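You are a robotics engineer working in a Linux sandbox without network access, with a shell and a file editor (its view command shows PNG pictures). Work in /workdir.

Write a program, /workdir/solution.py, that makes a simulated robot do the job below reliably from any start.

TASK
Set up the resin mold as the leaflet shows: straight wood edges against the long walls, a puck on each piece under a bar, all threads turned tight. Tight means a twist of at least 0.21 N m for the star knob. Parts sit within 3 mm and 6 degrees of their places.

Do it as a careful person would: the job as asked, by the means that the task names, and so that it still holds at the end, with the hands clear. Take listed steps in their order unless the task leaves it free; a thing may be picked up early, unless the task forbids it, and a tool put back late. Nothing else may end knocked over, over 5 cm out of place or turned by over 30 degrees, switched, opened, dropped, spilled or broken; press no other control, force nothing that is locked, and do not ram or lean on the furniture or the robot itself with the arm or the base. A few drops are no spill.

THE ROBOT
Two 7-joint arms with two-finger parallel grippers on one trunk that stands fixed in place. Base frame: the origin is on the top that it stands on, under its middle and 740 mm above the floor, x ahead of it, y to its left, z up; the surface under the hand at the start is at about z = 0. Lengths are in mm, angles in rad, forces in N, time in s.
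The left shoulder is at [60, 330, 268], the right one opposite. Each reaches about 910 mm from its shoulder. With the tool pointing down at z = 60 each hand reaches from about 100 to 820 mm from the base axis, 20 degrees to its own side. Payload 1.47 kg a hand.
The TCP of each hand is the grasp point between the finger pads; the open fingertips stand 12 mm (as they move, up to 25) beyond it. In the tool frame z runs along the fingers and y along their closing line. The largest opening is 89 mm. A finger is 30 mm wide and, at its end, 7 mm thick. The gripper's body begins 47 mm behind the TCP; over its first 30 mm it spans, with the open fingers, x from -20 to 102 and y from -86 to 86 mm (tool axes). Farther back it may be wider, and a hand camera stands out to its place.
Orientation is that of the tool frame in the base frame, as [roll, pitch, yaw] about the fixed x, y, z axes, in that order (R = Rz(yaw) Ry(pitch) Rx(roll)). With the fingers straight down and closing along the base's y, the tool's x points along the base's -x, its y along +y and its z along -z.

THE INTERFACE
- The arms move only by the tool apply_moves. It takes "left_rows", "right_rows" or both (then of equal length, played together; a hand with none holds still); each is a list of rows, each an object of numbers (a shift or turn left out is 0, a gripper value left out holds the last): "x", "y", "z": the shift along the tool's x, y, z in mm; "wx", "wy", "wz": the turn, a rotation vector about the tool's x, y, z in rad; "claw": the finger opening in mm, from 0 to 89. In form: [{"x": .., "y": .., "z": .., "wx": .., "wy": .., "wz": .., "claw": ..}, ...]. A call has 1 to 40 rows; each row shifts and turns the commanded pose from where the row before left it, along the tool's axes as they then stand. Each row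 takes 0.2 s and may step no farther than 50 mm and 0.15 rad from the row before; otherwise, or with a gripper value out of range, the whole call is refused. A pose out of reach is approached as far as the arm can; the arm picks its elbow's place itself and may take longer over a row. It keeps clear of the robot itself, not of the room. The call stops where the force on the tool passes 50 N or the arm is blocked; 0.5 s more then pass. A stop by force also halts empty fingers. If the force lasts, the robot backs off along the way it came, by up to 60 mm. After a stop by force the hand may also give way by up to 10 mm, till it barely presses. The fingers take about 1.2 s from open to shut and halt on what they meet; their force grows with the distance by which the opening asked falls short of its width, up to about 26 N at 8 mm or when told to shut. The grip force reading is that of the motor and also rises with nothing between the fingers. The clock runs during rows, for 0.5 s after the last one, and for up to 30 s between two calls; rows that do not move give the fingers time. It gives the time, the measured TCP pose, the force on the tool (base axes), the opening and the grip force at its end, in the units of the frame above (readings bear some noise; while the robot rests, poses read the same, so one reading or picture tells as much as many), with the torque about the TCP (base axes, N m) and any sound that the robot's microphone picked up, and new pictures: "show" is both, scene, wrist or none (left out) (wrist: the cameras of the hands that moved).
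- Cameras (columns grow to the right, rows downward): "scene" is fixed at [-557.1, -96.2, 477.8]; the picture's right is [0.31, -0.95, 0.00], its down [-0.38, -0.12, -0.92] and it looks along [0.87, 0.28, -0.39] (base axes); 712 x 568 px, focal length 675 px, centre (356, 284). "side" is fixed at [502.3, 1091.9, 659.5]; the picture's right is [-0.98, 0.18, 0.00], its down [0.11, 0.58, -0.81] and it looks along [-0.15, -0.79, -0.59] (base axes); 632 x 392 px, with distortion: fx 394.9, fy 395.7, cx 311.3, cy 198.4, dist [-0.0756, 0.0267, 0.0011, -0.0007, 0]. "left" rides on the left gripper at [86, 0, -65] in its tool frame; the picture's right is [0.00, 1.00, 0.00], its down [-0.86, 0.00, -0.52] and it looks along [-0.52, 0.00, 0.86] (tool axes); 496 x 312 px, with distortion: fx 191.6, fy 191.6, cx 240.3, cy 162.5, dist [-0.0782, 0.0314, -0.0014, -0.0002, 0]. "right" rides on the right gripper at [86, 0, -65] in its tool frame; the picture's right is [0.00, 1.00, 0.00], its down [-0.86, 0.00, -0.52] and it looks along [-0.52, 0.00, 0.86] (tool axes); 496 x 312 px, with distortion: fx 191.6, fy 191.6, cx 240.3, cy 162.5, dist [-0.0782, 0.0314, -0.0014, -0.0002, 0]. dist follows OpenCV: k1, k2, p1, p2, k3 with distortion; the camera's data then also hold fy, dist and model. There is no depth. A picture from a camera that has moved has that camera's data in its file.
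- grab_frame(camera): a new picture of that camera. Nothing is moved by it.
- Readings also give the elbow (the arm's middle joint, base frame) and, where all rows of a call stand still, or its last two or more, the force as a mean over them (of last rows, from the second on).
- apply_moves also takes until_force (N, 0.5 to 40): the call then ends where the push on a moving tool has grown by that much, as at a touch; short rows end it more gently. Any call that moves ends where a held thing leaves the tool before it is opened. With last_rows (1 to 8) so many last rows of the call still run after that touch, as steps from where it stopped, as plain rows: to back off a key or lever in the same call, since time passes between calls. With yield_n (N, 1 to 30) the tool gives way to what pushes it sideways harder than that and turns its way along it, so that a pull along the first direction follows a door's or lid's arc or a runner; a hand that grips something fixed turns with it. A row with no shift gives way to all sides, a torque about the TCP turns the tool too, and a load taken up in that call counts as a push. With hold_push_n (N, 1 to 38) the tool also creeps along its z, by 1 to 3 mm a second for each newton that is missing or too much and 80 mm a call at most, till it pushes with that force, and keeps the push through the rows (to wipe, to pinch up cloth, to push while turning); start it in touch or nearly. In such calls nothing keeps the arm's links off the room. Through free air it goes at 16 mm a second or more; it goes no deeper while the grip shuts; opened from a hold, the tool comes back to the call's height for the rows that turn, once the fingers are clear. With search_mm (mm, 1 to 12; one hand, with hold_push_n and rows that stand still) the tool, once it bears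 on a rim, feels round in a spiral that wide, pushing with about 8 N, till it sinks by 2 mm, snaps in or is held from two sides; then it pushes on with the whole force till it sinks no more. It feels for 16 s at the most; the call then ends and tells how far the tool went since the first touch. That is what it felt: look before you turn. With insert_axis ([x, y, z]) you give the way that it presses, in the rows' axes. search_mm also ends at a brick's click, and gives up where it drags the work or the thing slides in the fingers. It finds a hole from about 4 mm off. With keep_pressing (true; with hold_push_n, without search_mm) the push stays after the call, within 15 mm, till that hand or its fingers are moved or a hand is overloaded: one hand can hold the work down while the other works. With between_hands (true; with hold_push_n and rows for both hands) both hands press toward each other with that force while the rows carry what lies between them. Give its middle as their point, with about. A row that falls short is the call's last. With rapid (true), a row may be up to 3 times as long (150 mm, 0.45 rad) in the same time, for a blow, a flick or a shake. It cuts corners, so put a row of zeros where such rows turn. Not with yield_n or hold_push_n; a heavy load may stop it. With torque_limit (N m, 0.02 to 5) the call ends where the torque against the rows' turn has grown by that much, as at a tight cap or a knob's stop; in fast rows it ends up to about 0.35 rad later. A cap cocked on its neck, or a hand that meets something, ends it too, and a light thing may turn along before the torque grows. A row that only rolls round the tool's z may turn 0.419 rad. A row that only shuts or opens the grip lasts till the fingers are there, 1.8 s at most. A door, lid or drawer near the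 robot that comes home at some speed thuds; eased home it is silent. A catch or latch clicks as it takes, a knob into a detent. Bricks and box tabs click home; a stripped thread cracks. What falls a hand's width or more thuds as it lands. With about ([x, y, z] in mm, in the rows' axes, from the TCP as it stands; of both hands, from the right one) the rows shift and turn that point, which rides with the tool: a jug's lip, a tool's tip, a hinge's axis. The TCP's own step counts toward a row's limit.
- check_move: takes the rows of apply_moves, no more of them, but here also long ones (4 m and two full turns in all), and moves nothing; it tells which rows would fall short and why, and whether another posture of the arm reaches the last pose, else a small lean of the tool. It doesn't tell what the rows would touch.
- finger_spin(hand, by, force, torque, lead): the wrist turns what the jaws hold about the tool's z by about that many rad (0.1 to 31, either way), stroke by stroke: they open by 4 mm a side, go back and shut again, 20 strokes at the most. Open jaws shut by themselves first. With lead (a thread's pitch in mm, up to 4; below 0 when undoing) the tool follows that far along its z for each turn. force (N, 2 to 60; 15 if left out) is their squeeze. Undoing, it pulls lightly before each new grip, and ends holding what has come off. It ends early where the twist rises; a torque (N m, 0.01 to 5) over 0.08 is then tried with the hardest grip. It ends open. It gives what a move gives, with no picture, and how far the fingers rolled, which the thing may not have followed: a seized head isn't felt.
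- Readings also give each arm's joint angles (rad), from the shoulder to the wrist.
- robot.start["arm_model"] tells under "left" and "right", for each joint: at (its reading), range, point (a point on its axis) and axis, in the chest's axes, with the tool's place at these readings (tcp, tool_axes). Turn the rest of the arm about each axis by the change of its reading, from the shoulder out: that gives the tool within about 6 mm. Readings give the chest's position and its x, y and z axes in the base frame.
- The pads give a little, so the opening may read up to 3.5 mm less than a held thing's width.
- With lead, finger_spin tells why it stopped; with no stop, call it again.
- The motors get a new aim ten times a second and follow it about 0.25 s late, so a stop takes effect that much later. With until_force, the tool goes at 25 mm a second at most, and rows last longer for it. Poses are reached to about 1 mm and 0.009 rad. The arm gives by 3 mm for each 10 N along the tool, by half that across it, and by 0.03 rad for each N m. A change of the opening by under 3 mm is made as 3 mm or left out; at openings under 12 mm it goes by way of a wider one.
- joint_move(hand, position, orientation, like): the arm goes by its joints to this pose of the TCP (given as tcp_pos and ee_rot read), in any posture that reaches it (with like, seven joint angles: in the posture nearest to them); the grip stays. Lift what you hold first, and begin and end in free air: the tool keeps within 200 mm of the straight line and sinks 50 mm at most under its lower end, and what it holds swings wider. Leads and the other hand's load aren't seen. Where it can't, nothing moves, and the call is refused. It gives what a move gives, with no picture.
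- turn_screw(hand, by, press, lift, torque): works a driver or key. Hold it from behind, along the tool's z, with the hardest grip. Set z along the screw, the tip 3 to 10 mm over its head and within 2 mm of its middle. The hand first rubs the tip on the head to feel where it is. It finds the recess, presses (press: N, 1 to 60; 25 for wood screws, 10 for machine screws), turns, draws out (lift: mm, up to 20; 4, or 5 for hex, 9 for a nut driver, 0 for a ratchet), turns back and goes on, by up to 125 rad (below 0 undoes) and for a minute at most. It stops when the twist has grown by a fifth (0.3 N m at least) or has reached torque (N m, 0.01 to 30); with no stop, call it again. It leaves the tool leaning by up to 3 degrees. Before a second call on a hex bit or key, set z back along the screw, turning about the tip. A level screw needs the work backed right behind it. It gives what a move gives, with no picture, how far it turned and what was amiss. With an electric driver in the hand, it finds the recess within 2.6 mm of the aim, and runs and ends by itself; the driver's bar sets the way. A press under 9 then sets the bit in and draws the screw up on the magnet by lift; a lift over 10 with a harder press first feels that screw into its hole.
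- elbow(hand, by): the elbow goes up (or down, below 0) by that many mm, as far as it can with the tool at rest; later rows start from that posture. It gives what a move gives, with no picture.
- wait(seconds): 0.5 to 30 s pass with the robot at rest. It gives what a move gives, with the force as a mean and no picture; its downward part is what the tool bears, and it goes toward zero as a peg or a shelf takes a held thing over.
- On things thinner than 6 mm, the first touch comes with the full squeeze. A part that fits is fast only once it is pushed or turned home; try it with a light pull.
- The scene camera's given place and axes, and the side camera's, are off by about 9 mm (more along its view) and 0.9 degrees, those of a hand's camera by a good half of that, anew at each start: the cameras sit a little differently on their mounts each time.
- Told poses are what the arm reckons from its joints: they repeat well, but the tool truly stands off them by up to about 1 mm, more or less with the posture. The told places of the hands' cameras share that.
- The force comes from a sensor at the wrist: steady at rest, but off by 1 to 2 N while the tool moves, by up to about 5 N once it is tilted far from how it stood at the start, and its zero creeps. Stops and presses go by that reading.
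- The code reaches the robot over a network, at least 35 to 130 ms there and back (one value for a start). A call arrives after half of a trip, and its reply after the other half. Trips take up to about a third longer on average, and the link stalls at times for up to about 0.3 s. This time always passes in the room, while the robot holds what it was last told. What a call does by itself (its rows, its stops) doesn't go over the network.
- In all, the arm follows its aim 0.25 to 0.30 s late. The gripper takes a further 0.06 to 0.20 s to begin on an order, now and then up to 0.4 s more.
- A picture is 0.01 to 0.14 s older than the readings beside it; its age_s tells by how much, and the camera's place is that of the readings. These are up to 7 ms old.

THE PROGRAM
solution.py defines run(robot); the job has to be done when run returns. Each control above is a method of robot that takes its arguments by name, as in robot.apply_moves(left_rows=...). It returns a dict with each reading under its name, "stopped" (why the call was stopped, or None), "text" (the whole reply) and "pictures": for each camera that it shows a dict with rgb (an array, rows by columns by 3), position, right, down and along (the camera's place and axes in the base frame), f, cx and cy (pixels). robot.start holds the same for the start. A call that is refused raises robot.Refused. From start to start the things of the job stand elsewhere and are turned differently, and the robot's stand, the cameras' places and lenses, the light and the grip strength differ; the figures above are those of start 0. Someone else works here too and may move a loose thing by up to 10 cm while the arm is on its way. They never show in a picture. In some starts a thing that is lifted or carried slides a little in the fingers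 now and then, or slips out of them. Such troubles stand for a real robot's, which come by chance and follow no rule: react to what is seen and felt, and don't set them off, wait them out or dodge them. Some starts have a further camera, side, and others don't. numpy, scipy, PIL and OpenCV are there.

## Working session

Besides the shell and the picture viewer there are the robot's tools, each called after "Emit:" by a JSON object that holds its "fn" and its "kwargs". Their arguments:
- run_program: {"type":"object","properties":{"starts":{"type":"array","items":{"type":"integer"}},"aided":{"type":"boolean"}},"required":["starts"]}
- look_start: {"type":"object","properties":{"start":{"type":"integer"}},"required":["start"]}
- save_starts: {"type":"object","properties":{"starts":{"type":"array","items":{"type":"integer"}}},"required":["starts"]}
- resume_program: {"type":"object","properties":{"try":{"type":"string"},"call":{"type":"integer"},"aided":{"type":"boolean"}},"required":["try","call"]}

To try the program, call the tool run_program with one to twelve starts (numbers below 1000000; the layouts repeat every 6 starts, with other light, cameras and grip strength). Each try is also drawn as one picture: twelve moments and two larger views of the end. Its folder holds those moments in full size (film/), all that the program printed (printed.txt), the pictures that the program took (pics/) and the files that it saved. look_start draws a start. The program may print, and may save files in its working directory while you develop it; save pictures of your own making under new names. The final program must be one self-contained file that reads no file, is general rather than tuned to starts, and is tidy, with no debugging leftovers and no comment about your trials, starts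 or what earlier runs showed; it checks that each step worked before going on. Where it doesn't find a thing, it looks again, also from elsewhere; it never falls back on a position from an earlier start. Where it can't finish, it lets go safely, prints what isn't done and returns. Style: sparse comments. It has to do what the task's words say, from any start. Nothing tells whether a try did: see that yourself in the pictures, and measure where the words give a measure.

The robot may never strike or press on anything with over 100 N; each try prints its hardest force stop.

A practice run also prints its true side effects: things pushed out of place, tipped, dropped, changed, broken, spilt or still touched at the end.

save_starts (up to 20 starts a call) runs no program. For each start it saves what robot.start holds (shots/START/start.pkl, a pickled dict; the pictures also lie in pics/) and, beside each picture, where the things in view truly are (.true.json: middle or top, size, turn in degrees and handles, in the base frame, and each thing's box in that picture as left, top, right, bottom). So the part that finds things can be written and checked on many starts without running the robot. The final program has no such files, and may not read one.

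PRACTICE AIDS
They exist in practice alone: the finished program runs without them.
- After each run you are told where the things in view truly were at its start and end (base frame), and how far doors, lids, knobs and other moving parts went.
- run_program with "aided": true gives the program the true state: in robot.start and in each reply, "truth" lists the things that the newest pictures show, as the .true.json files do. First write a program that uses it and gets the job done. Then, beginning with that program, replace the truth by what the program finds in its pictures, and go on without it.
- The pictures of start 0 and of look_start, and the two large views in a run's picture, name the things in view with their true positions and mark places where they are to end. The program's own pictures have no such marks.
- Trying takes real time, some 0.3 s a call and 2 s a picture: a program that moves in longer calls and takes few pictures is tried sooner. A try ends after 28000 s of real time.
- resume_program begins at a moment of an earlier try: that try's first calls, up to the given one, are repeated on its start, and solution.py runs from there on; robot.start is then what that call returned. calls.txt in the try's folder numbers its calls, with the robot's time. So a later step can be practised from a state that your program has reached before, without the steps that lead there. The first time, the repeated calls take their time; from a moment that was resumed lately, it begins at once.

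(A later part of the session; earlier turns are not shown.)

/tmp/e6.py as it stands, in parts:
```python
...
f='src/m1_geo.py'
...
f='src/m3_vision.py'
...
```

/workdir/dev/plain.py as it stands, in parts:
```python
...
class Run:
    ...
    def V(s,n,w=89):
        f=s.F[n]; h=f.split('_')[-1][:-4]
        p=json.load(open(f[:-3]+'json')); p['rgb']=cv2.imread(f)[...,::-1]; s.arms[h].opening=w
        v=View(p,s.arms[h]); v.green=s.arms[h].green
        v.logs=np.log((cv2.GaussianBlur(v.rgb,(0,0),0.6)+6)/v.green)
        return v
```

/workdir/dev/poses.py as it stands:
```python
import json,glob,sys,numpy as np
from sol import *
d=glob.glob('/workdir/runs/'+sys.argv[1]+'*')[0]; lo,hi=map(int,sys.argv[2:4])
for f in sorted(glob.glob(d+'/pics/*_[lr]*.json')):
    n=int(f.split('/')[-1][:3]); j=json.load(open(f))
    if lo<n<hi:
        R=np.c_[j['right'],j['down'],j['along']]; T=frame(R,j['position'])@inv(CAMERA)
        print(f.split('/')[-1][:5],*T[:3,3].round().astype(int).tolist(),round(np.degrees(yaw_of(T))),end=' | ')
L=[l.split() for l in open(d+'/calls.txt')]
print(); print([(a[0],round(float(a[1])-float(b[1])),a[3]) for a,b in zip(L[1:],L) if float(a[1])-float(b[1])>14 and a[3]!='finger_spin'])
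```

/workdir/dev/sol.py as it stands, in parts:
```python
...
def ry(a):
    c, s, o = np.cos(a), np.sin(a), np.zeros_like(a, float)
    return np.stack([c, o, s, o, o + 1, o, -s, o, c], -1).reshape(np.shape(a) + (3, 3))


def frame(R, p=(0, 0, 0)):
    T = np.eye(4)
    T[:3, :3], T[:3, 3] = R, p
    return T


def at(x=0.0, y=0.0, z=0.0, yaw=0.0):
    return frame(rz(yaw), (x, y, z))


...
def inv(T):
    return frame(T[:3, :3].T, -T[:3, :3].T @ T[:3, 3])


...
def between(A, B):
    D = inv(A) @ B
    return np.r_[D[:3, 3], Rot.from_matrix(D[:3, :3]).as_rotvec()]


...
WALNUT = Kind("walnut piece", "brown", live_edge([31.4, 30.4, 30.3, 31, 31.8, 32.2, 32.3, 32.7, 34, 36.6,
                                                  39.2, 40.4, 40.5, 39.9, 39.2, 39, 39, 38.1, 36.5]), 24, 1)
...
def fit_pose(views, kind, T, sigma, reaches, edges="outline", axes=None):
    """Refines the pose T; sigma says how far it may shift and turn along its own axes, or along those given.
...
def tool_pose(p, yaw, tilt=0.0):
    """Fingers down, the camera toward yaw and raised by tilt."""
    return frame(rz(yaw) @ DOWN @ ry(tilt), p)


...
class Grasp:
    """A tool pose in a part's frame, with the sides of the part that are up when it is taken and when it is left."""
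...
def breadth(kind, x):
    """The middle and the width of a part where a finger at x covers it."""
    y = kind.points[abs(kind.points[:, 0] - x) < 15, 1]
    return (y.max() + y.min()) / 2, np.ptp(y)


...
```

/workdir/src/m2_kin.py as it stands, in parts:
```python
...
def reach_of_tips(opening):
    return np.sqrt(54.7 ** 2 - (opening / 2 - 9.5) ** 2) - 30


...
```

View /workdir/view/a.png

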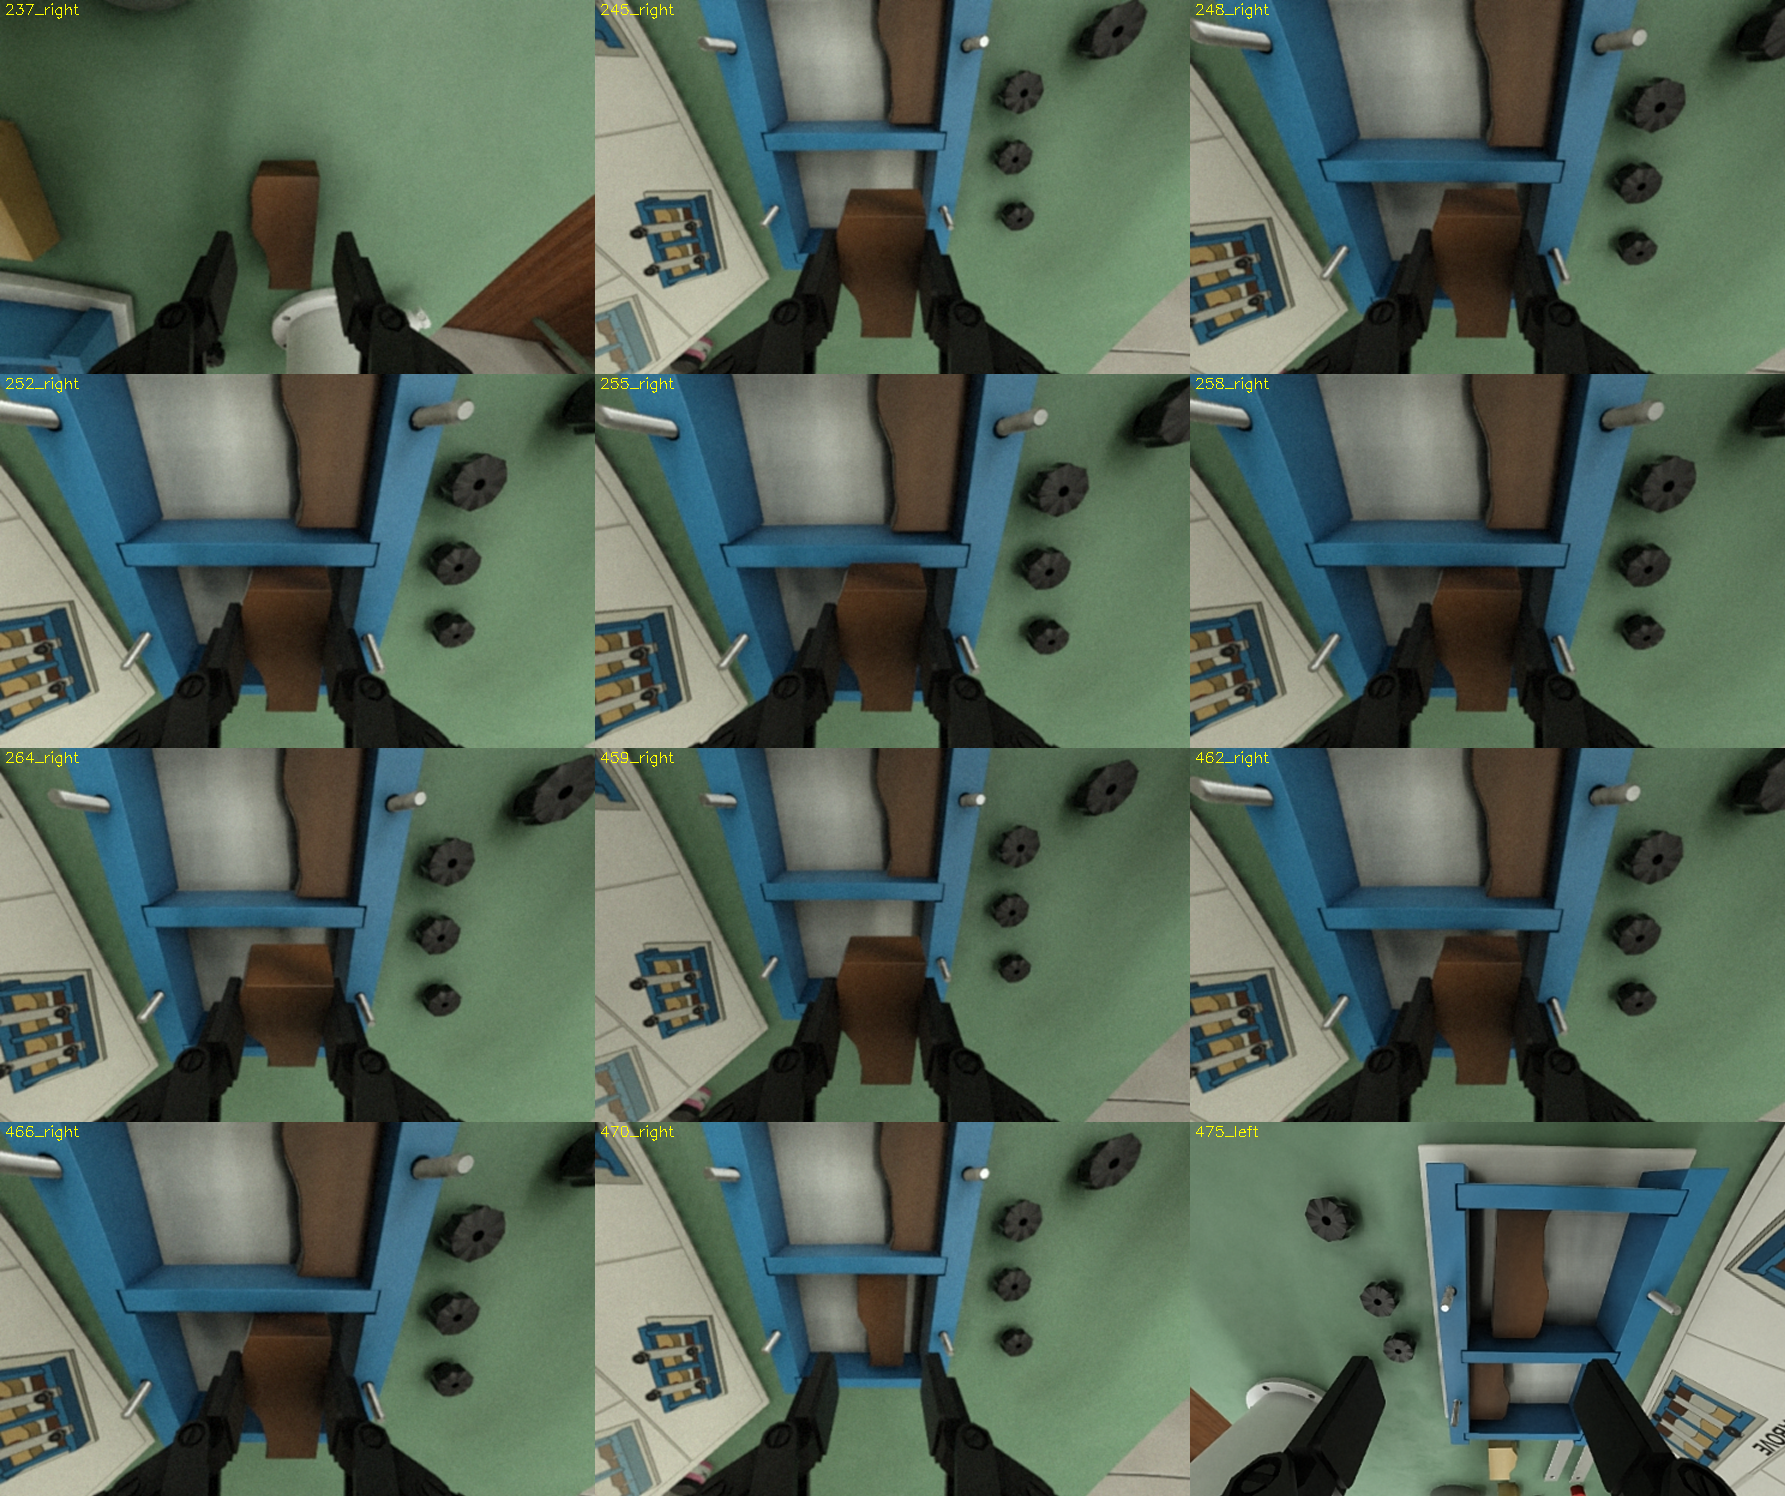

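```bash
cd /workdir; cat dev/plain.py; cat dev/x_wood.py; cat dev/x_run.py; cd dev; for s in 113 114 115 117 118; do echo == $s; python poses.py 047_start$s 170 400; done
```

```text
"""Views from a plain run's pics/ folder, calibrated from its survey."""
import sys,json,glob,cv2,numpy as np,types
sys.path.insert(0,'/workdir/dev')
from sol import *
np.set_printoptions(precision=2,suppress=True,linewidth=200)
class Run:
    def __init__(s,name,upto=52):
        s.d=glob.glob(f'/workdir/runs/{name}*')[0]+'/pics/'
        s.arms={h:types.SimpleNamespace(name=h,mount=np.zeros(6),opening=89,green=np.array([115.,140,112])) for h in('left','right')}
        s.F={int(f.split('/')[-1].split('_')[0]):f for f in glob.glob(s.d+'*_left.png')+glob.glob(s.d+'*_right.png')}
        S=[s.V(n) for n in sorted(s.F) if 0<n<=upto]; A=list(s.arms.values())
        found=detect(S,BASE,((-100,-900),(1000,900)),lambda P:P[...,2]<0)
        s.base=calibrate(S,calibrate(S,found[0][1],A),A); s.S=S
        for a in A: centre_on_fingers(S,a)
    def V(s,n,w=89):
        f=s.F[n]; h=f.split('_')[-1][:-4]
        p=json.load(open(f[:-3]+'json')); p['rgb']=cv2.imread(f)[...,::-1]; s.arms[h].opening=w
        v=View(p,s.arms[h]); v.green=s.arms[h].green
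        v.logs=np.log((cv2.GaussianBlur(v.rgb,(0,0),0.6)+6)/v.green)
        return v
_adv,_lower=Job.advance,Job.lower
def advance(self,kind,slots):
    if kind is PUCK: raise KeyboardInterrupt
    return _adv(self,kind,slots)
def lower(self,arm,T):
    v=View(arm.rows([{}], show="wrist")["pictures"][arm.name], arm)
    T0=raised(T,v.tool[2,3]-T[2,3])
    log('before lowering: told',between(T0,v.tool),'aim',between(T0,arm.aim),'bias',arm.bias)
    left=_lower(self,arm,T)
    log('after lowering',between(raised(T,arm.pose[2,3]-T[2,3]),arm.pose))
    return left
Job.advance,Job.lower=advance,lower
_run0=run
def run(robot):
    try: _run0(robot)
    except KeyboardInterrupt: pass
_run,_Job=run,Job
def run(robot):
    import sys; sys.path.insert(0,'/workdir/dev')
    from rec import Rec
    import state
    resumed=robot.start['time_s']>0
    robot=Rec(robot); G=globals()
    def say(*a):
        robot.say(*a)
        if a[0]=='@': state.dump(robot.job,G,f'state{robot.n}.pkl')
        if a[0]=='@' and not robot.w.get('told'):
            robot.w['told']=1; robot.say([(p.kind.name,*p.pose[:2,3].round().tolist()) for p in robot.job.world.parts],*[a.mount for a in robot.job.arms])
    def make(r):
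        G['Job']=_Job
        if resumed:
            job=state.load(G,r,open('/workdir/dev/resume.txt').read().strip()); _Job.survey=lambda s:None; job.grasps={k:grasps(k) for k in GRIPS}; job.ways_in={}
            for a in job.arms: a.read(r.start)
        else: job=_Job(r)
        r.job=job; return job
    G['log']=say; G['Job']=make
    try: _run(robot)
    finally: robot.save(); print('calls',robot.n,'time',round(robot.t))
== 113
172_l 304 81 147 -43 | 175_l 305 82 102 -44 | 181_l 304 81 148 -43 | 185_l 131 32 140 33 | 189_l 131 31 71 33 | 195_l 395 204 140 47 | 198_l 394 203 93 47 | 201_l 394 203 84 47 | 206_l 393 203 139 47 | 209_l 376 228 134 47 | 217_l 376 227 134 47 | 222_r 73 133 140 63 | 226_r 72 129 70 63 | 235_r 317 122 139 47 | 238_r 317 120 94 47 | 241_r 318 121 84 47 | 246_r 317 121 140 47 | 250_r 300 145 134 46 | 257_r 300 145 135 47 | 261_r 210 4 139 37 | 265_r 211 4 71 37 | 271_r 369 121 139 -133 | 274_r 368 118 94 -133 | 278_r 368 119 84 -133 | 282_r 368 119 140 -133 | 286_r 385 95 134 47 | 294_r 386 98 134 47 | 299_l 67 -130 139 59 | 303_l 68 -131 71 59 | 310_l 445 203 140 -133 | 313_l 445 203 94 -133 | 316_l 445 204 85 -134 | 320_l 444 203 140 -134 | 323_l 462 180 134 46 | 331_l 461 180 134 46 | 335_l 161 -154 133 0 | 339_l 161 -154 64 0 | 345_l 371 96 133 -43 | 348_l 371 95 87 -44 | 353_l 372 94 134 -44 | 360_l 258 -258 136 -30 | 364_l 257 -258 68 -30 | 371_l 444 182 136 -43 | 374_l 443 180 90 -43 | 380_l 443 181 135 -43 | 385_l 206 -282 133 0 | 389_l 205 -281 64 0 | 396_l 389 232 133 -43 | 399_l 390 231 87 -43 | 
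[('25', 17, 'joint_move')]
== 114
173_l 316 117 150 -38 | 176_l 315 118 105 -38 | 181_l 314 118 150 -38 | 187_r 71 132 139 59 | 191_r 71 131 70 59 | 200_r 329 155 140 52 | 203_r 329 155 94 52 | 206_r 328 155 85 52 | 211_r 328 155 140 52 | 215_r 309 176 134 51 | 223_r 309 177 134 52 | 228_r 106 220 136 -43 | 245_r 222 322 161 120 | 247_r 218 289 143 -60 | 250_l 248 394 143 30 | 254_l 191 389 144 67 | 258_l 191 390 75 67 | 265_l 39 126 144 -180 | 272_l 38 127 145 -180 | 277_r 87 129 143 178 | 281_r 86 127 73 178 | 288_r 398 242 142 51 | 291_r 398 241 98 52 | 294_r 398 241 87 52 | 298_r 399 241 142 52 | 301_r 376 261 138 52 | 309_r 377 262 137 52 | 314_l 172 48 143 38 | 318_l 171 50 74 38 | 324_l 379 159 143 -129 | 327_l 380 160 97 -128 | 330_l 380 160 88 -129 | 334_l 380 160 142 -128 | 337_l 400 137 134 -128 | 345_l 399 137 134 -128 | 349_r 120 -16 143 42 | 353_r 121 -15 74 42 | 359_r 202 69 143 0 | 366_r 202 69 143 0 | 370_l 143 70 139 0 | 374_l 142 72 71 0 | 379_l 449 247 139 -128 | 383_l 449 247 94 -129 | 386_l 449 247 85 -129 | 390_l 449 247 140 -129 | 393_l 470 225 134 -128 | 
[('23', 17, 'joint_move'), ('203', 30, 'joint_move')]
== 115
171_l 371 120 241 60 | 173_l 553 262 192 60 | 176_l 568 287 146 59 | 180_l 566 286 78 59 | 185_l 386 144 146 -49 | 189_l 386 141 101 -49 | 194_l 386 141 109 -49 | 200_l 386 140 110 -49 | 205_l 386 141 110 -49 | 211_l 385 143 147 -49 | 214_l 613 233 146 52 | 218_l 611 235 79 51 | 224_l 302 69 146 -49 | 227_l 302 66 105 -49 | 232_l 302 67 151 -49 | 237_l 765 343 150 69 | 241_l 763 345 82 69 | 246_l 467 221 149 -49 | 250_l 464 221 106 -49 | 255_l 463 222 151 -49 | 258_l 128 50 138 13 | 263_l 127 51 71 13 | 268_l 403 185 138 41 | 271_l 402 186 93 41 | 274_l 400 185 83 41 | 279_l 400 185 140 41 | 282_l 388 212 133 41 | 289_l 385 210 134 41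 | 294_r 77 144 139 30 | 298_r 78 145 71 30 | 304_r 318 110 139 41 | 307_r 318 110 93 41 | 311_r 317 111 84 41 | 315_r 317 110 140 41 | 318_r 302 136 133 41 | 326_r 302 135 135 41 | 332_l 190 -21 139 46 | 336_l 187 -21 70 46 | 343_l 451 176 138 -139 | 346_l 448 176 94 -139 | 349_l 449 176 85 -139 | 352_l 449 177 85 -140 | 356_l 449 177 141 -140 | 359_l 465 151 133 -139 | 367_l 465 151 134 -139 | 371_l 55 -126 138 -131 | 375_l 56 -126 70 -131 | 382_l 397 168 241 -120 | 384_l 82 -110 191 -150 | 386_l 95 -97 161 -150 | 391_r -66 -123 143 150 | 393_r -5 -168 164 -120 | 398_l -4 -170 142 -129 | 
[('23', 18, 'joint_move'), ('444', 18, 'joint_move'), ('530', 21, 'joint_move')]
== 117
172_r 444 -478 139 134 | 176_r 445 -480 71 134 | 181_r 400 -143 139 139 | 184_r 400 -143 94 140 | 188_r 399 -143 84 139 | 192_r 399 -144 139 139 | 195_r 377 -163 134 140 | 203_r 376 -163 134 140 | 206_r 634 -543 139 173 | 210_r 633 -544 71 173 | 216_r 484 -216 139 140 | 219_r 484 -217 94 140 | 222_r 484 -217 85 140 | 226_r 485 -217 140 140 | 229_r 462 -236 134 140 | 237_r 461 -236 134 140 | 240_r 575 -387 139 135 | 244_r 575 -387 71 135 | 250_r 484 -166 139 -40 | 253_r 482 -166 94 -41 | 256_r 483 -166 85 -41 | 260_r 482 -166 140 -41 | 263_r 506 -147 134 -41 | 271_r 506 -147 134 -40 | 274_r 676 -475 140 131 | 278_r 675 -475 70 131 | 283_r 397 -94 140 -40 | 287_r 398 -94 93 -41 | 290_r 399 -95 85 -41 | 294_r 398 -95 140 -41 | 297_r 421 -74 133 -41 | 305_r 421 -76 134 -40 | 308_r 726 -427 136 -30 | 312_r 725 -428 67 -30 | 317_r 421 -94 136 49 | 320_r 420 -93 91 50 | 326_r 420 -93 136 50 | 330_r 798 -345 136 0 | 334_r 798 -345 66 0 | 339_r 507 -166 135 50 | 342_r 507 -165 90 49 | 348_r 506 -165 136 50 | 351_r 774 -500 137 0 | 355_r 773 -500 69 0 | 361_r 466 -213 137 -130 | 364_r 465 -213 91 -130 | 370_r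 465 -214 139 -130 | 374_r 857 -419 137 0 | 378_r 856 -419 68 0 | 384_r 381 -141 138 -130 | 387_r 381 -141 92 -130 | 393_r 380 -141 138 -130 | 397_r 647 -343 131 -55 | 
[('4', 32, 'joint_move'), ('8', 23, 'joint_move'), ('11', 23, 'joint_move'), ('14', 30, 'joint_move')]
== 118
172_l 295 115 148 -44 | 175_l 296 115 102 -44 | 180_l 296 116 147 -45 | 185_r 127 171 139 25 | 189_r 124 171 71 26 | 195_r 309 157 139 46 | 199_r 311 157 94 46 | 202_r 311 158 85 46 | 206_r 311 157 139 46 | 209_r 292 183 134 46 | 217_r 293 182 135 46 | 224_r 10 105 139 43 | 228_r 11 106 71 42 | 236_r 388 239 139 46 | 239_r 389 237 94 46 | 243_r 389 238 84 46 | 247_r 389 237 140 46 | 250_r 371 262 134 46 | 258_r 370 262 134 46 | 261_r 200 48 139 46 | 265_r 199 48 71 46 | 271_r 360 155 140 -134 | 275_r 361 157 93 -134 | 278_r 361 157 85 -134 | 282_r 361 157 139 -134 | 286_r 378 132 134 46 | 294_r 378 132 134 46 | 297_r 120 -10 143 46 | 301_r 121 -8 75 46 | 307_r 174 65 143 60 | 314_r 174 65 143 60 | 320_l 150 26 143 60 | 324_l 150 25 75 60 | 329_l 373 166 241 90 | 332_l 182 25 192 180 | 334_l 193 40 161 180 | 336_l 100 116 165 120 | 339_r 170 158 143 30 | 345_r 95 102 140 63 | 349_r 94 102 70 63 | 355_r 436 236 139 -134 | 358_r 439 236 94 -134 | 361_r 439 236 84 -134 | 366_r 438 236 140 -134 | 370_l 456 211 134 -134 | 377_l 456 210 134 -135 | 381_l 77 -147 133 -60 | 386_l 76 -146 65 -60 | 393_l 363 126 133 -44 | 396_l 364 127 87 -44 | 
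[('6', 24, 'joint_move'), ('9', 24, 'joint_move'), ('12', 24, 'joint_move'), ('302', 16, 'joint_move')]
```

```bash
cd /workdir; grep -n "^def fit_pose" -B2 -A22 src/m3_vision.py; grep -n "^def robust_fit" -A48 src/m3_vision.py; grep -n "^def edge_points\|^def matches\|^def \|^class " src/m3_vision.py
```

```text
167-
168-
169:def fit_pose(views, kind, T, sigma, reaches, edges="outline", axes=None):
170-    """Refines the pose T; sigma says how far it may shift and turn along its own axes, or along those given.
171-
172-    Returns the pose and the count of matching points.
173-    """
174-    axes = T if axes is None else axes
175-    local, slack = inv(axes) @ T, np.full(3 * len(views), 0.5 * (len(views) > 1))
176-
177-    def model(y):
178-        shifts = y[6:].reshape(-1, 3) if slack.any() else np.zeros((1, 3))
179-        return [(v, at(*shift) @ v.pose, axes @ twist(y[:6]) @ local) for v, shift in zip(views, shifts)]
180-
181-    sigma = np.r_[sigma, slack[slack > 0]]
182-    x, _, count = robust_fit(model, len(sigma), [kind] * len(views), sigma, reaches, edges)
183-    return axes @ twist(x[:6]) @ local, count
184-
185-
186-def slide_pose(views, kind, T, reaches):
187-    """Refines where on the table a part lies."""
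188-    axes = at(*apply(T, kind.centre), yaw_of(T))
189-    turn = 0.04 * bool(kind.ways or not upright(T))
190-    return fit_pose(views, kind, T, [3, 3, 0, 0, 0, turn], reaches, axes=axes)
191-
140:def robust_fit(model, count, kinds, sigma, reaches, edges="outline"):
141-    """Fits x, with a prior about zero, so that the outlines lie on the pictures' edges.
142-
143-    model(x) lists (view, camera pose, part pose). Returns x, its spread and the count of matching points.
144-    """
145-    x, sigma = np.zeros(count), np.asarray(sigma, float)
146-    for reach in reaches:
147-        matches = []
148-        for kind, (view, camera, T) in zip(kinds, model(x)):
149-            matches.append(edge_matches(view, kind, view.pose @ inv(camera) @ T, reach, edges))
150-
151-        def misfit(y):
152-            return np.concatenate([((view.project(apply(T, P), camera) - u) * n).sum(1)
153-                                   for (view, camera, T), (P, u, n) in zip(model(y), matches)])
154-
155-        # Blur moves all edges of an outline in or out alike; that is fitted too.
156-        r0 = misfit(x)
157-        blur = 0.3 * np.repeat(np.eye(len(matches)), [len(m[0]) for m in matches], 0)
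158-        J = np.c_[np.stack([(misfit(x + 1e-3 * d) - r0) * 1e3 for d in np.diag(sigma)], 1), blur]
159-        dx, prior = np.zeros((2, J.shape[1]))
160-        prior[:count] = x / np.maximum(sigma, 1e-9)
161-        for scale in np.geomspace(reach, max(0.4, reach / 5), 6):
162-            w = 1 / (1 + ((r0 + J @ dx) / scale) ** 2) ** 2
163-            H = (J.T * w) @ J + np.eye(len(dx))
164-            dx = -np.linalg.solve(H, (J.T * w) @ r0 + prior)
165-        x = x + dx[:count] * sigma
166-    return x, np.sqrt(np.diag(np.linalg.inv(H)))[:count] * sigma, int((abs(r0 + J @ dx) < 0.8).sum())
167-
168-
169-def fit_pose(views, kind, T, sigma, reaches, edges="outline", axes=None):
170-    """Refines the pose T; sigma says how far it may shift and turn along its own axes, or along those given.
171-
172-    Returns the pose and the count of matching points.
173-    """
174-    axes = T if axes is None else axes
175-    local, slack = inv(axes) @ T, np.full(3 * len(views), 0.5 * (len(views) > 1))
176-
177-    def model(y):
178-        shifts = y[6:].reshape(-1, 3) if slack.any() else np.zeros((1, 3))
179-        return [(v, at(*shift) @ v.pose, axes @ twist(y[:6]) @ local) for v, shift in zip(views, shifts)]
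180-
181-    sigma = np.r_[sigma, slack[slack > 0]]
182-    x, _, count = robust_fit(model, len(sigma), [kind] * len(views), sigma, reaches, edges)
183-    return axes @ twist(x[:6]) @ local, count
184-
185-
186-def slide_pose(views, kind, T, reaches):
187-    """Refines where on the table a part lies."""
188-    axes = at(*apply(T, kind.centre), yaw_of(T))
5:class View:
66:def sample(image, u, how=cv2.INTER_LINEAR):
73:def colour_masks(logs):
96:def model_edges(kind, eye, edges, corners):
118:def edge_matches(view, kind, T, reach, edges):
140:def robust_fit(model, count, kinds, sigma, reaches, edges="outline"):
169:def fit_pose(views, kind, T, sigma, reaches, edges="outline", axes=None):
186:def slide_pose(views, kind, T, reaches):
193:def calibrate(views, base, arms):
209:def centre_on_fingers(views, arm):
224:def evidence(views, colour, cells, heights):
237:def stencil(polygon, yaw, cell, border):
247:def best_matches(field, stencils):
257:def detect(views, kind, region, taken, colour=None):
282:def shares(view, kind, T, colour=None):
289:def borne_out(view, kind, T, count):
295:def right_way_round(views, kind, T):
310:def ballot(view, colour, table, known, spot):
324:def tally(ballots, kind, R, C, count=None):
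336:def votes_for(ballots, kind, T):
342:def climb(ballots, kind, R, C, reach, level):
360:def search(ballots, kind, places, level, favour):
381:def any_pose(ballots, kind, places, was_upright, propped):
395:def find_leaflet(views, base):
```

```bash
cd /workdir; sed -n 1,75p src/m6_job.py
```

```text
# ---------------------------------------------------------------- grasps

THREAD = 6.5  # way of a knob from where its thread takes to its seat, in as many turns
TORQUES = (0.5, 0.5, 0.45, 0.4, 0.35)  # N m at the wrist; less is asked of fingers that slip over the lobes
WOOD_GAP = 19.5  # room for a finger between a wall and a piece of wood
PUSH_GAP = 18.0  # from a part to the middle of the shut fingers, as they come down beside it
ENTRY = {LONG: STUD_TOP, CROSS: 55, WALNUT: 55, MAPLE: 55, PUCK: 55, BAR: STUD_TOP, KNOB: STUD_TOP}

# Per kind: offset of the best grip, heights of the fingertips above its underside, greatest tilt for fitting it.
# Maple is held where the walnut across from it is narrow, which leaves room for a finger between the two.
GRIPS = {LONG: (0, (18, 27), 0.3), CROSS: (0, (18, 27), 0.3), WALNUT: (12, (11,), 0.3), MAPLE: (12, (11,), 0.3),
         PUCK: (0, (3.5, 2), 0.6), BAR: (0, (2,), 0.3), KNOB: (0, (6,), 0)}


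class Grasp:
    """A tool pose in a part's frame, with the sides of the part that are up when it is taken and when it is left."""

    def __init__(self, tips, width, play, cost, fits=False, up=Z, then=Z):
        self.pose = tips @ at(z=-reach_of_tips(width))
        self.width, self.opening = width, width + 2 * play
        self.cost, self.fits, self.up, self.then = cost, fits, up, then


def breadth(kind, x):
    """The middle and the width of a part where a finger at x covers it."""
    y = kind.points[abs(kind.points[:, 0] - x) < 15, 1]
    return (y.max() + y.min()) / 2, np.ptp(y)


def plain_grasps(kind):
    middle, lows, most_tilt = GRIPS[kind]
    offsets = np.array([0, -0.125, 0.125, -0.25, 0.25, -0.45, 0.45]) * kind.half[0] * (1 if kind.ways else 2.3)
    if kind in WOOD:
        offsets = np.array([0, -5, 5, -16, 22, -32, -46])
    flips = (0, np.pi) if kind.ways == 1 else (0,)
    tilts = (0, 0.26, 0.52, 0.75, -0.35, -0.52)
    for offset, flip, tilt, low, play in itertools.product(offsets, flips, tilts, lows, (6, 3)):
        y, width = breadth(kind, middle + offset)
        tips = (middle + offset, y, low + 15 * np.sin(abs(tilt)))
        if kind.ways or tips[2] - offset * np.tan(tilt) < kind.height - 3.5:
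            cost = 4 * abs(offset) / kind.half[0] + 4 * abs(tilt) + (low != lows[0]) + (6 - play) / 3
            cost += 1.5 * (kind in WOOD and not flip)  # the camera sees the longer end from straighter above
            fits = 0 <= tilt <= most_tilt and abs(offset) <= 0.26 * kind.half[0]
            yield Grasp(tool_pose(tips, flip, tilt), width + 2 * (kind is KNOB), play, cost, fits)


def quarter_turns(kind):
    """The sides that are up before and after each turn that rights a part. From side or back it goes on end first."""
    lying = [Y, -Y] * bool(kind.ways) + [-Z] * (not kind.reversible)
    pairs = []
    for pair in [(X, Z), (-X, Z), *itertools.product(lying, (X, -X))]:
        if not any(np.allclose(pair @ T[:3, :3], other) for other in pairs for T in kind.turns(True)):
            pairs.append(pair)
    return pairs


def toppled_grasp(kind, up, toward, then, lean, flip, shift, low):
    """A grasp that leans from one side of a part toward another; None unless it holds and clears the table."""
    y, z = flip * np.cross(up, toward), -up * np.cos(lean) - toward * np.sin(lean)
    tips = kind.centre + shift * kind.half[0] * X + (18 - 2 * low) * z
    if up[0] and then[0]:
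        tips = tips + up * max(0, kind.half[0] - 30)
    for side in (up, then):
        tips = tips + side * max(0, ((kind.skin - tips) @ side).min() + low + 15 * norm(np.cross(side, z)))
    T = frame(np.c_[np.cross(y, z), y, z], tips)
    P = apply(inv(T), kind.skin)
    P = P[(abs(P[:, 0]) < 15) & (P[:, 2] < 0)]
    pads = [P[s * P[:, 1] > (s * P[:, 1]).max() - 0.5] for s in (1, -1)] if len(P) else []
    depth = min((-pad[abs(pad[:, 0]) < 10, 2].min(initial=0) for pad in pads), default=0)
    if depth < 3.5:
        return None
    cost = 4 * abs(shift) + 3 * abs(lean - np.pi / 4 * (1 - up @ then)) + 12 / depth + (low - 2) / 5
    T = T @ at(y=(P[:, 1].max() + P[:, 1].min()) / 2)
```

```bash
cd /workdir; sed -n 1,139p src/m3_vision.py; grep -n "def take" -A42 src/m6_job.py
```

```text
# ---------------------------------------------------------------- pictures

class View:
    """A hand camera's picture, with its colours judged against the green table."""

    def __init__(self, picture, arm):
        axes = np.array([picture["right"], picture["down"], picture["along"]]).T
        self.told = frame(Rot.from_matrix(axes).as_matrix(), picture["position"])
        self.tool = self.told @ inv(CAMERA)
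        self.hand, self.mount = arm.name, arm.mount
        self.lens = [picture[k] for k in ("f", "cx", "cy")] + list(picture["dist"][:4])
        self.rgb = np.float32(picture["rgb"])
        self.clear = self.past_fingers(arm.opening)
        smooth = cv2.GaussianBlur(self.rgb, (0, 0), 0.6) + 6
        r, g, b = np.moveaxis(smooth, -1, 0)
        table = (g > 1.05 * r) & (g > 1.08 * b) & (g > 60) & (r > 0.65 * g) & (b > 0.62 * g)
        if table.mean() > 0.04:
            arm.green = np.median(smooth[table], 0)
        self.colours = colour_masks(np.log(smooth / arm.green))

    @property
    def pose(self):
        return self.told @ twist(self.mount)

    def project(self, P, pose=None):
        P = apply(inv(self.pose if pose is None else pose), P)
        f, cx, cy, k1, k2, p1, p2 = self.lens
        x, y = (np.clip(P[..., i] / np.maximum(P[..., 2], 1e-3), -5, 5) for i in (0, 1))
        r2 = x * x + y * y
        g = 1 + k1 * r2 + k2 * r2 * r2
        return np.stack([f * (x * g + 2 * p1 * x * y + p2 * (r2 + 2 * x * x)) + cx,
                         f * (y * g + 2 * p2 * x * y + p1 * (r2 + 2 * y * y)) + cy], -1)

    def past_fingers(self, opening):
        mask = np.ones(self.rgb.shape[:2], np.uint8)
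        tip, y = reach_of_tips(opening), opening / 2
        for side in (1, -1):
            corners = [(x, side * (y + dy), tip + dz) for x in (-17, 17)
                       for dy, dz in ((-2, 2), (9, 2), (-2, -45), (32, -60))]
            u = self.project(np.array(corners), CAMERA @ twist(self.mount))
            cv2.fillConvexPoly(mask, cv2.convexHull(np.int32(u.round())), 0)
        mask[:2] = mask[-2:] = mask[:, :2] = mask[:, -2:] = 0
        return mask

    def silhouette(self, P):
        mask, P = 0 * self.clear, P[apply(inv(self.pose), P)[:, 2] > 20]
        if len(P):
            hull = np.int32(cv2.convexHull(np.float32(self.project(P))).round())
            cv2.polylines(cv2.fillConvexPoly(mask, hull, 1), [hull], True, 1, 4)
        return mask

    def closeness(self, xy):
        """How well table places are seen: 1 from 300 mm right above."""
        eye = self.pose[:3, 3]
        return (300 * eye[2] / (norm(xy - eye[:2]) ** 2 + eye[2] ** 2)) ** 3

    def sees(self, P):
        return sample(self.clear, self.project(P), cv2.INTER_NEAREST) > 0

    def shows(self, colour, u):
        return sample(self.colours[colour] * self.clear, u, cv2.INTER_NEAREST)


def sample(image, u, how=cv2.INTER_LINEAR):
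    flat = np.float32(u).reshape(-1, 2)
    padded = np.pad(flat, ((0, -len(flat) % 512 + 512), (0, 0))).reshape(-1, 512, 2)
    values = cv2.remap(image, padded, None, how).reshape(-1, *image.shape[2:])
    return values[:len(flat)].reshape(u.shape[:-1] + image.shape[2:])


def colour_masks(logs):
    red, light, blue = logs[..., 0] - logs[..., 1], logs[..., 1], logs[..., 2] - logs[..., 1]
    wood = (red > 0.16) & (red < 0.68) & (red - blue > 0.15)
    grey = (red > 0.09) & (red < 0.33) & (blue > 0.04) & (blue < 0.28)
    masks = {
        "green": (red > -0.17) & (red < 0.09) & (abs(blue) < 0.11) & (light > -0.7),
        "blue": (red < 0.03) & (blue > 0.24) & (blue - red > 0.29),
        "red": red > 0.68,
        "tan": wood & (light - 3 * blue > -0.2),
        "brown": wood & (light - 3 * blue < 0.15),
        "white": grey & (light > -0.25),
        "shade": (red < 0) & (light < -0.42),
        "black": (grey & (light < -0.12)) | ((light < -0.95) & (abs(red - 0.1) < 0.22) & (abs(blue) < 0.25)),
    }
    masks["solid"] = ~masks["green"]
    return {name: np.uint8(mask) for name, mask in masks.items()}


# ---------------------------------------------------------------- fitting outlines

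EDGES = ("top", "outline", "all")


def model_edges(kind, eye, edges, corners):
    """Points on the edges that show from the eye: places, outward normals, directions, and which are inner ones.

    edges is "outline", "top" for the upper part of that, or "all" to add the creases within it.
    """
    facing = ((eye[:2] - kind.points) * kind.normals).sum(1) > 0
    points, low, high = kind.points - kind.bevel * kind.normals, kind.foot + kind.bevel, kind.height - kind.bevel
    near, far, cap = (high, low, kind.height) if eye[2] > low else (low, high, 0)
    groups = [(points[~facing], kind.normals[~facing], near, False), (kind.bores, kind.bore_normals, cap, True),
              (points[facing], kind.normals[facing], far, False), (points[facing], kind.normals[facing], near, True)]
    groups = [groups[2], groups[3][:3] + (False,)] if low < eye[2] < high else groups[:2 + EDGES.index(edges)]
    groups = [(lifted(p, z), lifted(n, 0), np.cross(lifted(n, 0), Z), np.full(len(p), inner))
              for p, n, z, inner in groups]
    normals = unit(np.roll(kind.outline, -1, 0) - kind.outline)[:, ::-1] * [1, -1]
    facing = ((eye[:2] - kind.outline) * normals).sum(1) > 0
    ends = facing != np.roll(facing, 1)
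    outward = lifted(unit(normals + np.roll(normals, 1, 0))[ends], 0)
    for z in np.arange(low + 2, high - 1, 2) if corners else ():
        groups.append((lifted(kind.outline[ends], z), outward, 0 * outward + Z, ~ends[ends]))
    return map(np.concatenate, zip(*groups))


def edge_matches(view, kind, T, reach, edges):
    """Model points of the kind at pose T, the edges found near them, and the edges' normals."""
    P, N, along, inner = model_edges(kind, apply(inv(T), view.pose[:3, 3]), edges, not upright(T))
    u = view.project(apply(T, P))
    n = unit(view.project(apply(T, P + 0.1 * along)) - u)[:, ::-1] * [1, -1]
    n *= np.sign(((view.project(apply(T, P + 0.1 * N)) - u) * n).sum(1))[:, None]
    s = np.arange(-reach - 3, reach + 3.1, 0.5)
    line = u[:, None] + s[:, None] * n[:, None]
    profile = sample(view.rgb, line)
    step = norm(profile[:, 4:] - profile[:, :-4])
    own = view.shows(kind.colour, line)
    outside = view.shows("green", line) if kind is BASE else sample(view.clear, line, cv2.INTER_NEAREST) > own
    valid = own[:, :-10] & (outside[:, 10:] | inner[:, None])
    score = step[:, 3:-3] * valid * np.exp(-0.5 * (s[5:-5] / reach) ** 2)
    peak = score.argmax(1)[:, None] + np.arange(7)
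    strength = np.take_along_axis(step, peak, 1)
    weight = np.maximum(strength - 0.4 * strength.max(1, keepdims=True), 1e-6)
    offset = (weight * s[peak + 2]).sum(1) / weight.sum(1)
    good = (score.max(1) > 10) & (abs(strength.argmax(1) - 3) <= 1)
    return P[good], (u + offset[:, None] * n)[good], n[good]


297:    def take_stock(self):
298-        """Looks until every part has been seen from close by. Those not found are entered below the table."""
299-        world, tried = self.world, []
300-        for _ in range(30):
301-            hints = self.update_parts()
302-            missing = [kind for kind, slots in STEPS for _ in slots[sum(p.kind is kind for p in world.parts):]]
303-            doubtful = [p.pose[:2, 3] for p in world.parts if not p.sure]
304-            spots = doubtful + (hints + world.lookouts(world.base[:2, 3]) if missing else [])
305-            spots = [s for s in spots if all(norm(s - t) > 110 for t in tried)]
306-            if not spots:
307-                break
308-            group = [s for s in doubtful if norm(s - spots[0]) < 200]
309-            tried.append((spots[0] + np.mean(group + spots[:1], 0)) / 2)
310-            try:
311-                self.views.append(self.look_at(tried[-1]))
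312-            except Trouble:
313-                continue
314-        for part in world.parts:
315-            part.sure = True
316-        world.parts += [Part(kind, raised(world.base, -500), False) for kind in missing]
317-
318-    def seek(self, part, effort):
319-        """Finds a part anew, however it lies: about its last place first, then further off."""
320-        world, kind, tried = self.world, part.kind, []
321-        part.slot, last = None, apply(part.pose, kind.centre)[:2]
322-        for spot in [last, *world.lookouts(last)]:
323-            if len(tried) == effort or any(norm(spot - t) < 150 for t in tried):
324-                continue
325-            tried.append(spot)
326-            views = []
327-            for _ in range(7):
328-                try:
329-                    views.append(self.look_at(spot, 225 + kind.half[0] / 2, unlike=views))
330-                except Trouble:
331-                    continue
332-                ballots = world.ballots(views[-4:], part, spot)
333-                places = densest(world.traces(ballots, spot), kind.half[0] + 10)
334-                log("traces", kind.name, spot, len(places))
335-                if len(places) > 5:
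336-                    spot = places[:, :2].mean(0)
337-                elif len(views) > (len(tried) == 1):
338-                    break
339-                if len(places) > 5 and len(views) > 2:
--
366:    def take_stop(self, arm, grasp, parts):
367-        stops = []
368-        for part in parts:
369-            poses = part.pose @ np.array(part.kind.turns(True))
370-            level = poses[:, 2, :3] @ grasp.up
371-            stops += [self.stop(arm, part.kind, grasp.pose, pose, grasp.opening, part, (part,))
372-                      for pose in poses[level > max(0.6, level.max() - 0.05)]]
373-        return cheapest(stops)
374-
375-    def leave_stop(self, arm, grasp, kind, slots, skip):
376-        """The best way to one of the slots; remembered until something moves."""
377-        if (arm, grasp) not in self.ways_in:
378-            self.ways_in[arm, grasp] = cheapest(
379-                self.stop(arm, kind, grasp.pose, self.world.base @ slot @ at(y=WOOD_GAP * (kind in WOOD)) @ turn,
380-                          grasp.width + 5, slot, skip) for slot in slots for turn in kind.turns())
381-        return self.ways_in[arm, grasp]
382-
383-    def direct_plan(self, kind, parts, slots):
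384-        """The cheapest way for one hand to take one of the parts straight to one of the slots."""
385-        best = None
386-        for grasp, arm in itertools.product(self.grasps[kind], self.arms):
387-            if best and grasp.cost > best[0] - 4:
388-                break
389-            leave = grasp.fits and self.leave_stop(arm, grasp, kind, slots, parts)
390-            take = leave and self.take_stop(arm, grasp, parts)
391-            if take:
392-                cost = grasp.cost + take.cost + leave.cost + (arm is not self.active)
393-                if not best or cost < best[0]:
394-                    best = cost, arm, grasp, take, leave
395-        return best
396-
397-    def onward_cost(self, part, pose, slots):
398-        """What the next move toward a slot would cost with the part in that pose; infinite where there is none."""
399-        was, part.pose = part.pose, pose
400-        if upright(pose):
401-            cost = (self.direct_plan(part.kind, [part], slots) or [np.inf])[0]
402-        else:
403-            turning = [g for g in self.grasps[part.kind] if not g.up @ g.then]
404-            cost = min((take[0] for take in itertools.islice(self.takes(turning, [part]), 3)), default=np.inf)
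405-        part.pose = was
406-        return cost
407-
408:    def takes(self, grasps, parts):
409-        for grasp, arm, part in itertools.product(grasps, self.arms, parts):
410-            stop = self.take_stop(arm, grasp, [part])
411-            if stop:
412-                yield grasp.cost + stop.cost, arm, grasp, stop
413-
414-    def free_spots(self, part, rest):
415-        """Poses on bare table with room for the hand all round, the handiest first."""
416-        world, size = self.world, np.ptp(apply(rest, part.kind.skin), axis=0)
417-        cells = world.cells[::3, ::3][(world.inset[::3, ::3] > 50) & (world.cells[::3, ::3, 0] > 60)]
418-        reach = np.array([norm(cells - s[:2]) for s in world.shoulders])
419-        cost = ((norm(cells - part.pose[:2, 3]) + norm(cells - world.base[:2, 3])) / 400
420-                + np.maximum(0, abs(reach - 470) - 170).sum(0) / 150)
421-        room = np.minimum(world.distance(lifted(world.cells, 5), (part,)), world.inset)
422-        spots = []
423-        for yaw in np.arange(0, 2 * np.pi, np.pi / 6) if part.kind.ways else [0]:
424-            outline = lifted(rim(rectangle(*size[:2]), 12)[0], 0) @ rz(yaw).T
425-            least = world.lookup(room, lifted(cells, 0)[:, None] + outline, 0).min(1)
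426-            cramped = np.maximum(0, max(60, size[2] * 0.6) - least) / 30
427-            total = cost + cramped + 0.3 * (1 - np.cos(yaw - yaw_of(part.pose)))
428-            spots += [(c, at(*p, 0, yaw)) for c, p in zip(total[least > 28], cells[least > 28])]
429-        return [T for _, T in sorted(spots, key=lambda s: s[0])]
430-
431-    def fetch_plan(self, kind, parts, slots):
432-        """A way to move or turn one of the parts onto a spot from which it can go on."""
433-        spots, tries, best = {}, Counter(), None
434-        takes = sorted(self.takes(self.grasps[kind], parts), key=lambda t: t[0] + detour(t[2].then))
435-        for cost, arm, grasp, take in takes:
436-            part, rest, tested = take.thing, kind.rest(grasp.then), []
437-            key, cost = (part, *grasp.then), cost + detour(grasp.then)
438-            tries[key] += 1
439-            if key not in spots:
440-                spots[key] = self.free_spots(part, rest)
441-            for spot in spots[key][:600] if tries[key] <= max(4, 12 / len(parts)) else ():
442-                if len(tested) == 4 or (best and cost > best[0] - 9.5):
443-                    break
444-                if any(norm(between(spot, T) * [1, 1, 1, 0, 0, 60]) < 70 for T in tested):
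445-                    continue
446-                leave = cheapest(self.stop(arm, kind, grasp.pose, spot @ turn @ rest, grasp.opening, None, (part,))
447-                                 for turn in kind.turns())
448-                if leave:
449-                    tested.append(spot)
450-                    total = cost + leave.cost + self.onward_cost(part, leave.pose, slots)
--
516:    def take(self, arm, grasp, stop, later):
517-        part = stop.thing
518-        turn = inv(part.pose) @ stop.pose
519-        self.approach(arm, grasp.pose, grasp.opening, stop, later)
520-        with arm.at_risk(stop.track[0]):
521-            T = self.confirm(part, arm.look()) @ turn @ grasp.pose
522-            if arm.hand_gap(T, grasp.opening, (part,)) < 0:
523-                raise Trouble(f"there is no room for the fingers beside the {part.kind.name}")
524-            part.sure = False
525-            arm.glide(above(T, 28), T, size=4, until_force=6)
526-            arm.claw(0)
527-            if not -4.5 < arm.opening - grasp.width < 2.5:
528-                raise Trouble(f"the {part.kind.name} was not gripped")
529-        part.pose, part.sure = part.pose @ turn, True
530-        arm.held, arm.in_hand, arm.grip = part, inv(grasp.pose), arm.opening
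531-        self.way_back = grasp, Stop(0, part.pose, stop.track, None)
532-        arm.glide(raised(T, 10), raised(T, clearing(part.kind, part.pose, T)), size=(5, 25))
533-
534-    def push(self, arm, grip, stop, stroke):
535-        part = stop.thing
536-        T = self.approach(arm, grip, 0, stop)
537-        part.sure = False
538-        part.pushed.append((part.pose[:3, 3], unit(stroke)))
539-        with arm.at_risk(stop.track[0]):
540-            arm.glide(T, size=4, until_force=6)
541-            part.pose = at(*stroke) @ part.pose
542-            arm.glide(at(*stroke) @ T, size=4, until_force=10)
543-            arm.glide(at(*-8 * unit(stroke)) @ arm.aim)
544-            arm.rise()
545-            arm.claw(OPEN)
546-
547-    def measure_held(self, arm, view):
548-        """Corrects the held part's pose in the hand: slightly, unless the picture shows that it slid.
549-
550-        Returns the count of matching points.
551-        """
552-        kind, expected = arm.held.kind, view.tool @ arm.in_hand
553-        turns = np.r_[1, 1, 1, np.full(3, bool(kind.ways))]
554-        axes = expected if abs(arm.in_hand[1, 2]) < 0.7 else expected @ frame(kind.rest(Y)[:3, :3], kind.centre)
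555-        firm, loose = turns * [0.5, 0.4, 0.3, 0.002, 0.002, 0.004], turns * [3, 0.5, 3, 0.004, 0.05, 0.008]
556-        T, count = fit_pose([view], kind, expected, firm, (3, 2, 2), "all", axes)
557-        slid, more = fit_pose([view], kind, expected, loose, (12, 6, 3, 2), "all", axes)
558-        log("held", between(expected, T), count, between(expected, slid), more)
```

```bash
cd /workdir/dev; cat > t_dip.py <<'E'
from plain import *
R=Run('047_start116')
kind=WALNUT
y,width=breadth(kind,12); print(y,width,kind.half,kind.height,reach_of_tips(width))
g=Grasp(tool_pose((12,y,11),0,0),width,6,0)
def held(v,in_hand):
    expected=v.tool@in_hand
    firm,loose=np.array([0.5,0.4,0.3,0.002,0.002,0.004]),np.array([3,0.5,3,0.004,0.05,0.008])
    T,c=fit_pose([v],kind,expected,firm,(3,2,2),'all',expected); s,m=fit_pose([v],kind,expected,loose,(12,6,3,2),'all',expected)
    print(' held',between(expected,T),c,between(expected,s),m)
    return inv(v.tool)@(s if m>1.3*c+3 else T)
for seq in ([245,248,252,255,258],[298,301,305,308,311],[459,462,466]):
    ih=inv(g.pose); w=width-1.5
    for n in seq[:2]: ih=held(R.V(n,w),ih)
    for n in seq[2:]:
        v=R.V(n,w); pads,expected=v.tool@at(z=reach_of_tips(w)-6),v.tool@ih
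        fits=[fit_pose([v],kind,pads@frame(ry(tip))@inv(pads)@expected,[0.7,0.3,0.7,0,0.04,0.004],(6,3,2),'all',pads) for tip in (0,-.1,.1)]
        print(n,*[x for f in fits for x in (between(expected,f[0])*[1,1,1,100,100,100],f[1])])
        seen=max(fits,key=lambda f:f[1])[0]
        if abs(between(expected,seen)[4])>=.03: ih=inv(v.tool)@seen
E
OMP_NUM_THREADS=1 python t_dip.py
```

```text
-0.2666666666666675 40.46666666666667 [49.  20.5] 24 23.636606488065176
 held [-0.09  0.15  0.06 -0.   -0.   -0.  ] 14 [-6.07  0.01  0.31  0.    0.01  0.  ] 71
 held [ 0.1  -0.03 -0.04 -0.    0.   -0.  ] 61 [-0.26 -0.01 -0.37 -0.    0.   -0.  ] 61
252 [ 0.04 -0.04  0.02  0.    0.02  0.  ] 50 [-2.14  0.    1.39  0.02  5.98 -0.07] 54 [-1.56  0.06  0.98  0.01  3.97 -0.08] 50
255 [ 1.72 -0.   -1.67 -0.01 -5.74  0.06] 65 [ 1.64 -0.01 -1.74 -0.02 -5.47  0.06] 65 [ 1.79 -0.   -1.62 -0.01 -5.95  0.04] 65
258 [ 0.12  0.    0.    0.   -0.05 -0.01] 51 [-2.19  0.01  1.51  0.02  6.46 -0.09] 53 [-1.58  0.03  1.06  0.01  4.13 -0.05] 50
 held [ 0.    0.18  0.04 -0.    0.   -0.  ] 15 [-5.86  0.06 -0.12 -0.    0.01  0.  ] 69
 held [-0.01 -0.04 -0.03  0.    0.    0.  ] 63 [-0.49 -0.02 -0.45 -0.    0.    0.  ] 64
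305 [ 0.11  0.01  0.03 -0.   -0.16  0.01] 49 [-1.72  0.03  1.23  0.01  4.96 -0.07] 55 [-1.4   0.05  0.9   0.    3.61 -0.07] 57
308 [ 1.16 -0.02 -1.18 -0.01 -3.71  0.05] 65 [ 1.09  0.03 -1.21 -0.01 -3.5   0.05] 68 [ 1.24 -0.02 -1.12 -0.01 -3.94  0.06] 67
311 [ 0.03 -0.02  0.01 -0.   -0.28  0.04] 49 [-1.48 -0.04  1.1   0.01  4.11 -0.  ] 56 [ 0.22 -0.04  0.12  0.   -0.63  0.07] 48
 held [-0.02  0.12  0.04 -0.    0.    0.  ] 20 [-6.18  0.04 -0.55  0.    0.01  0.  ] 71
 held [ 0.02 -0.02 -0.01  0.    0.    0.  ] 65 [-0.13 -0.03 -0.13  0.    0.    0.  ] 68
466 [ 0.02 -0.01 -0.03  0.    0.02 -0.04] 52 [-1.44  0.1   1.09  0.02  4.34 -0.11] 57 [ 0.23  0.04  0.08 -0.   -0.38 -0.05] 52
```

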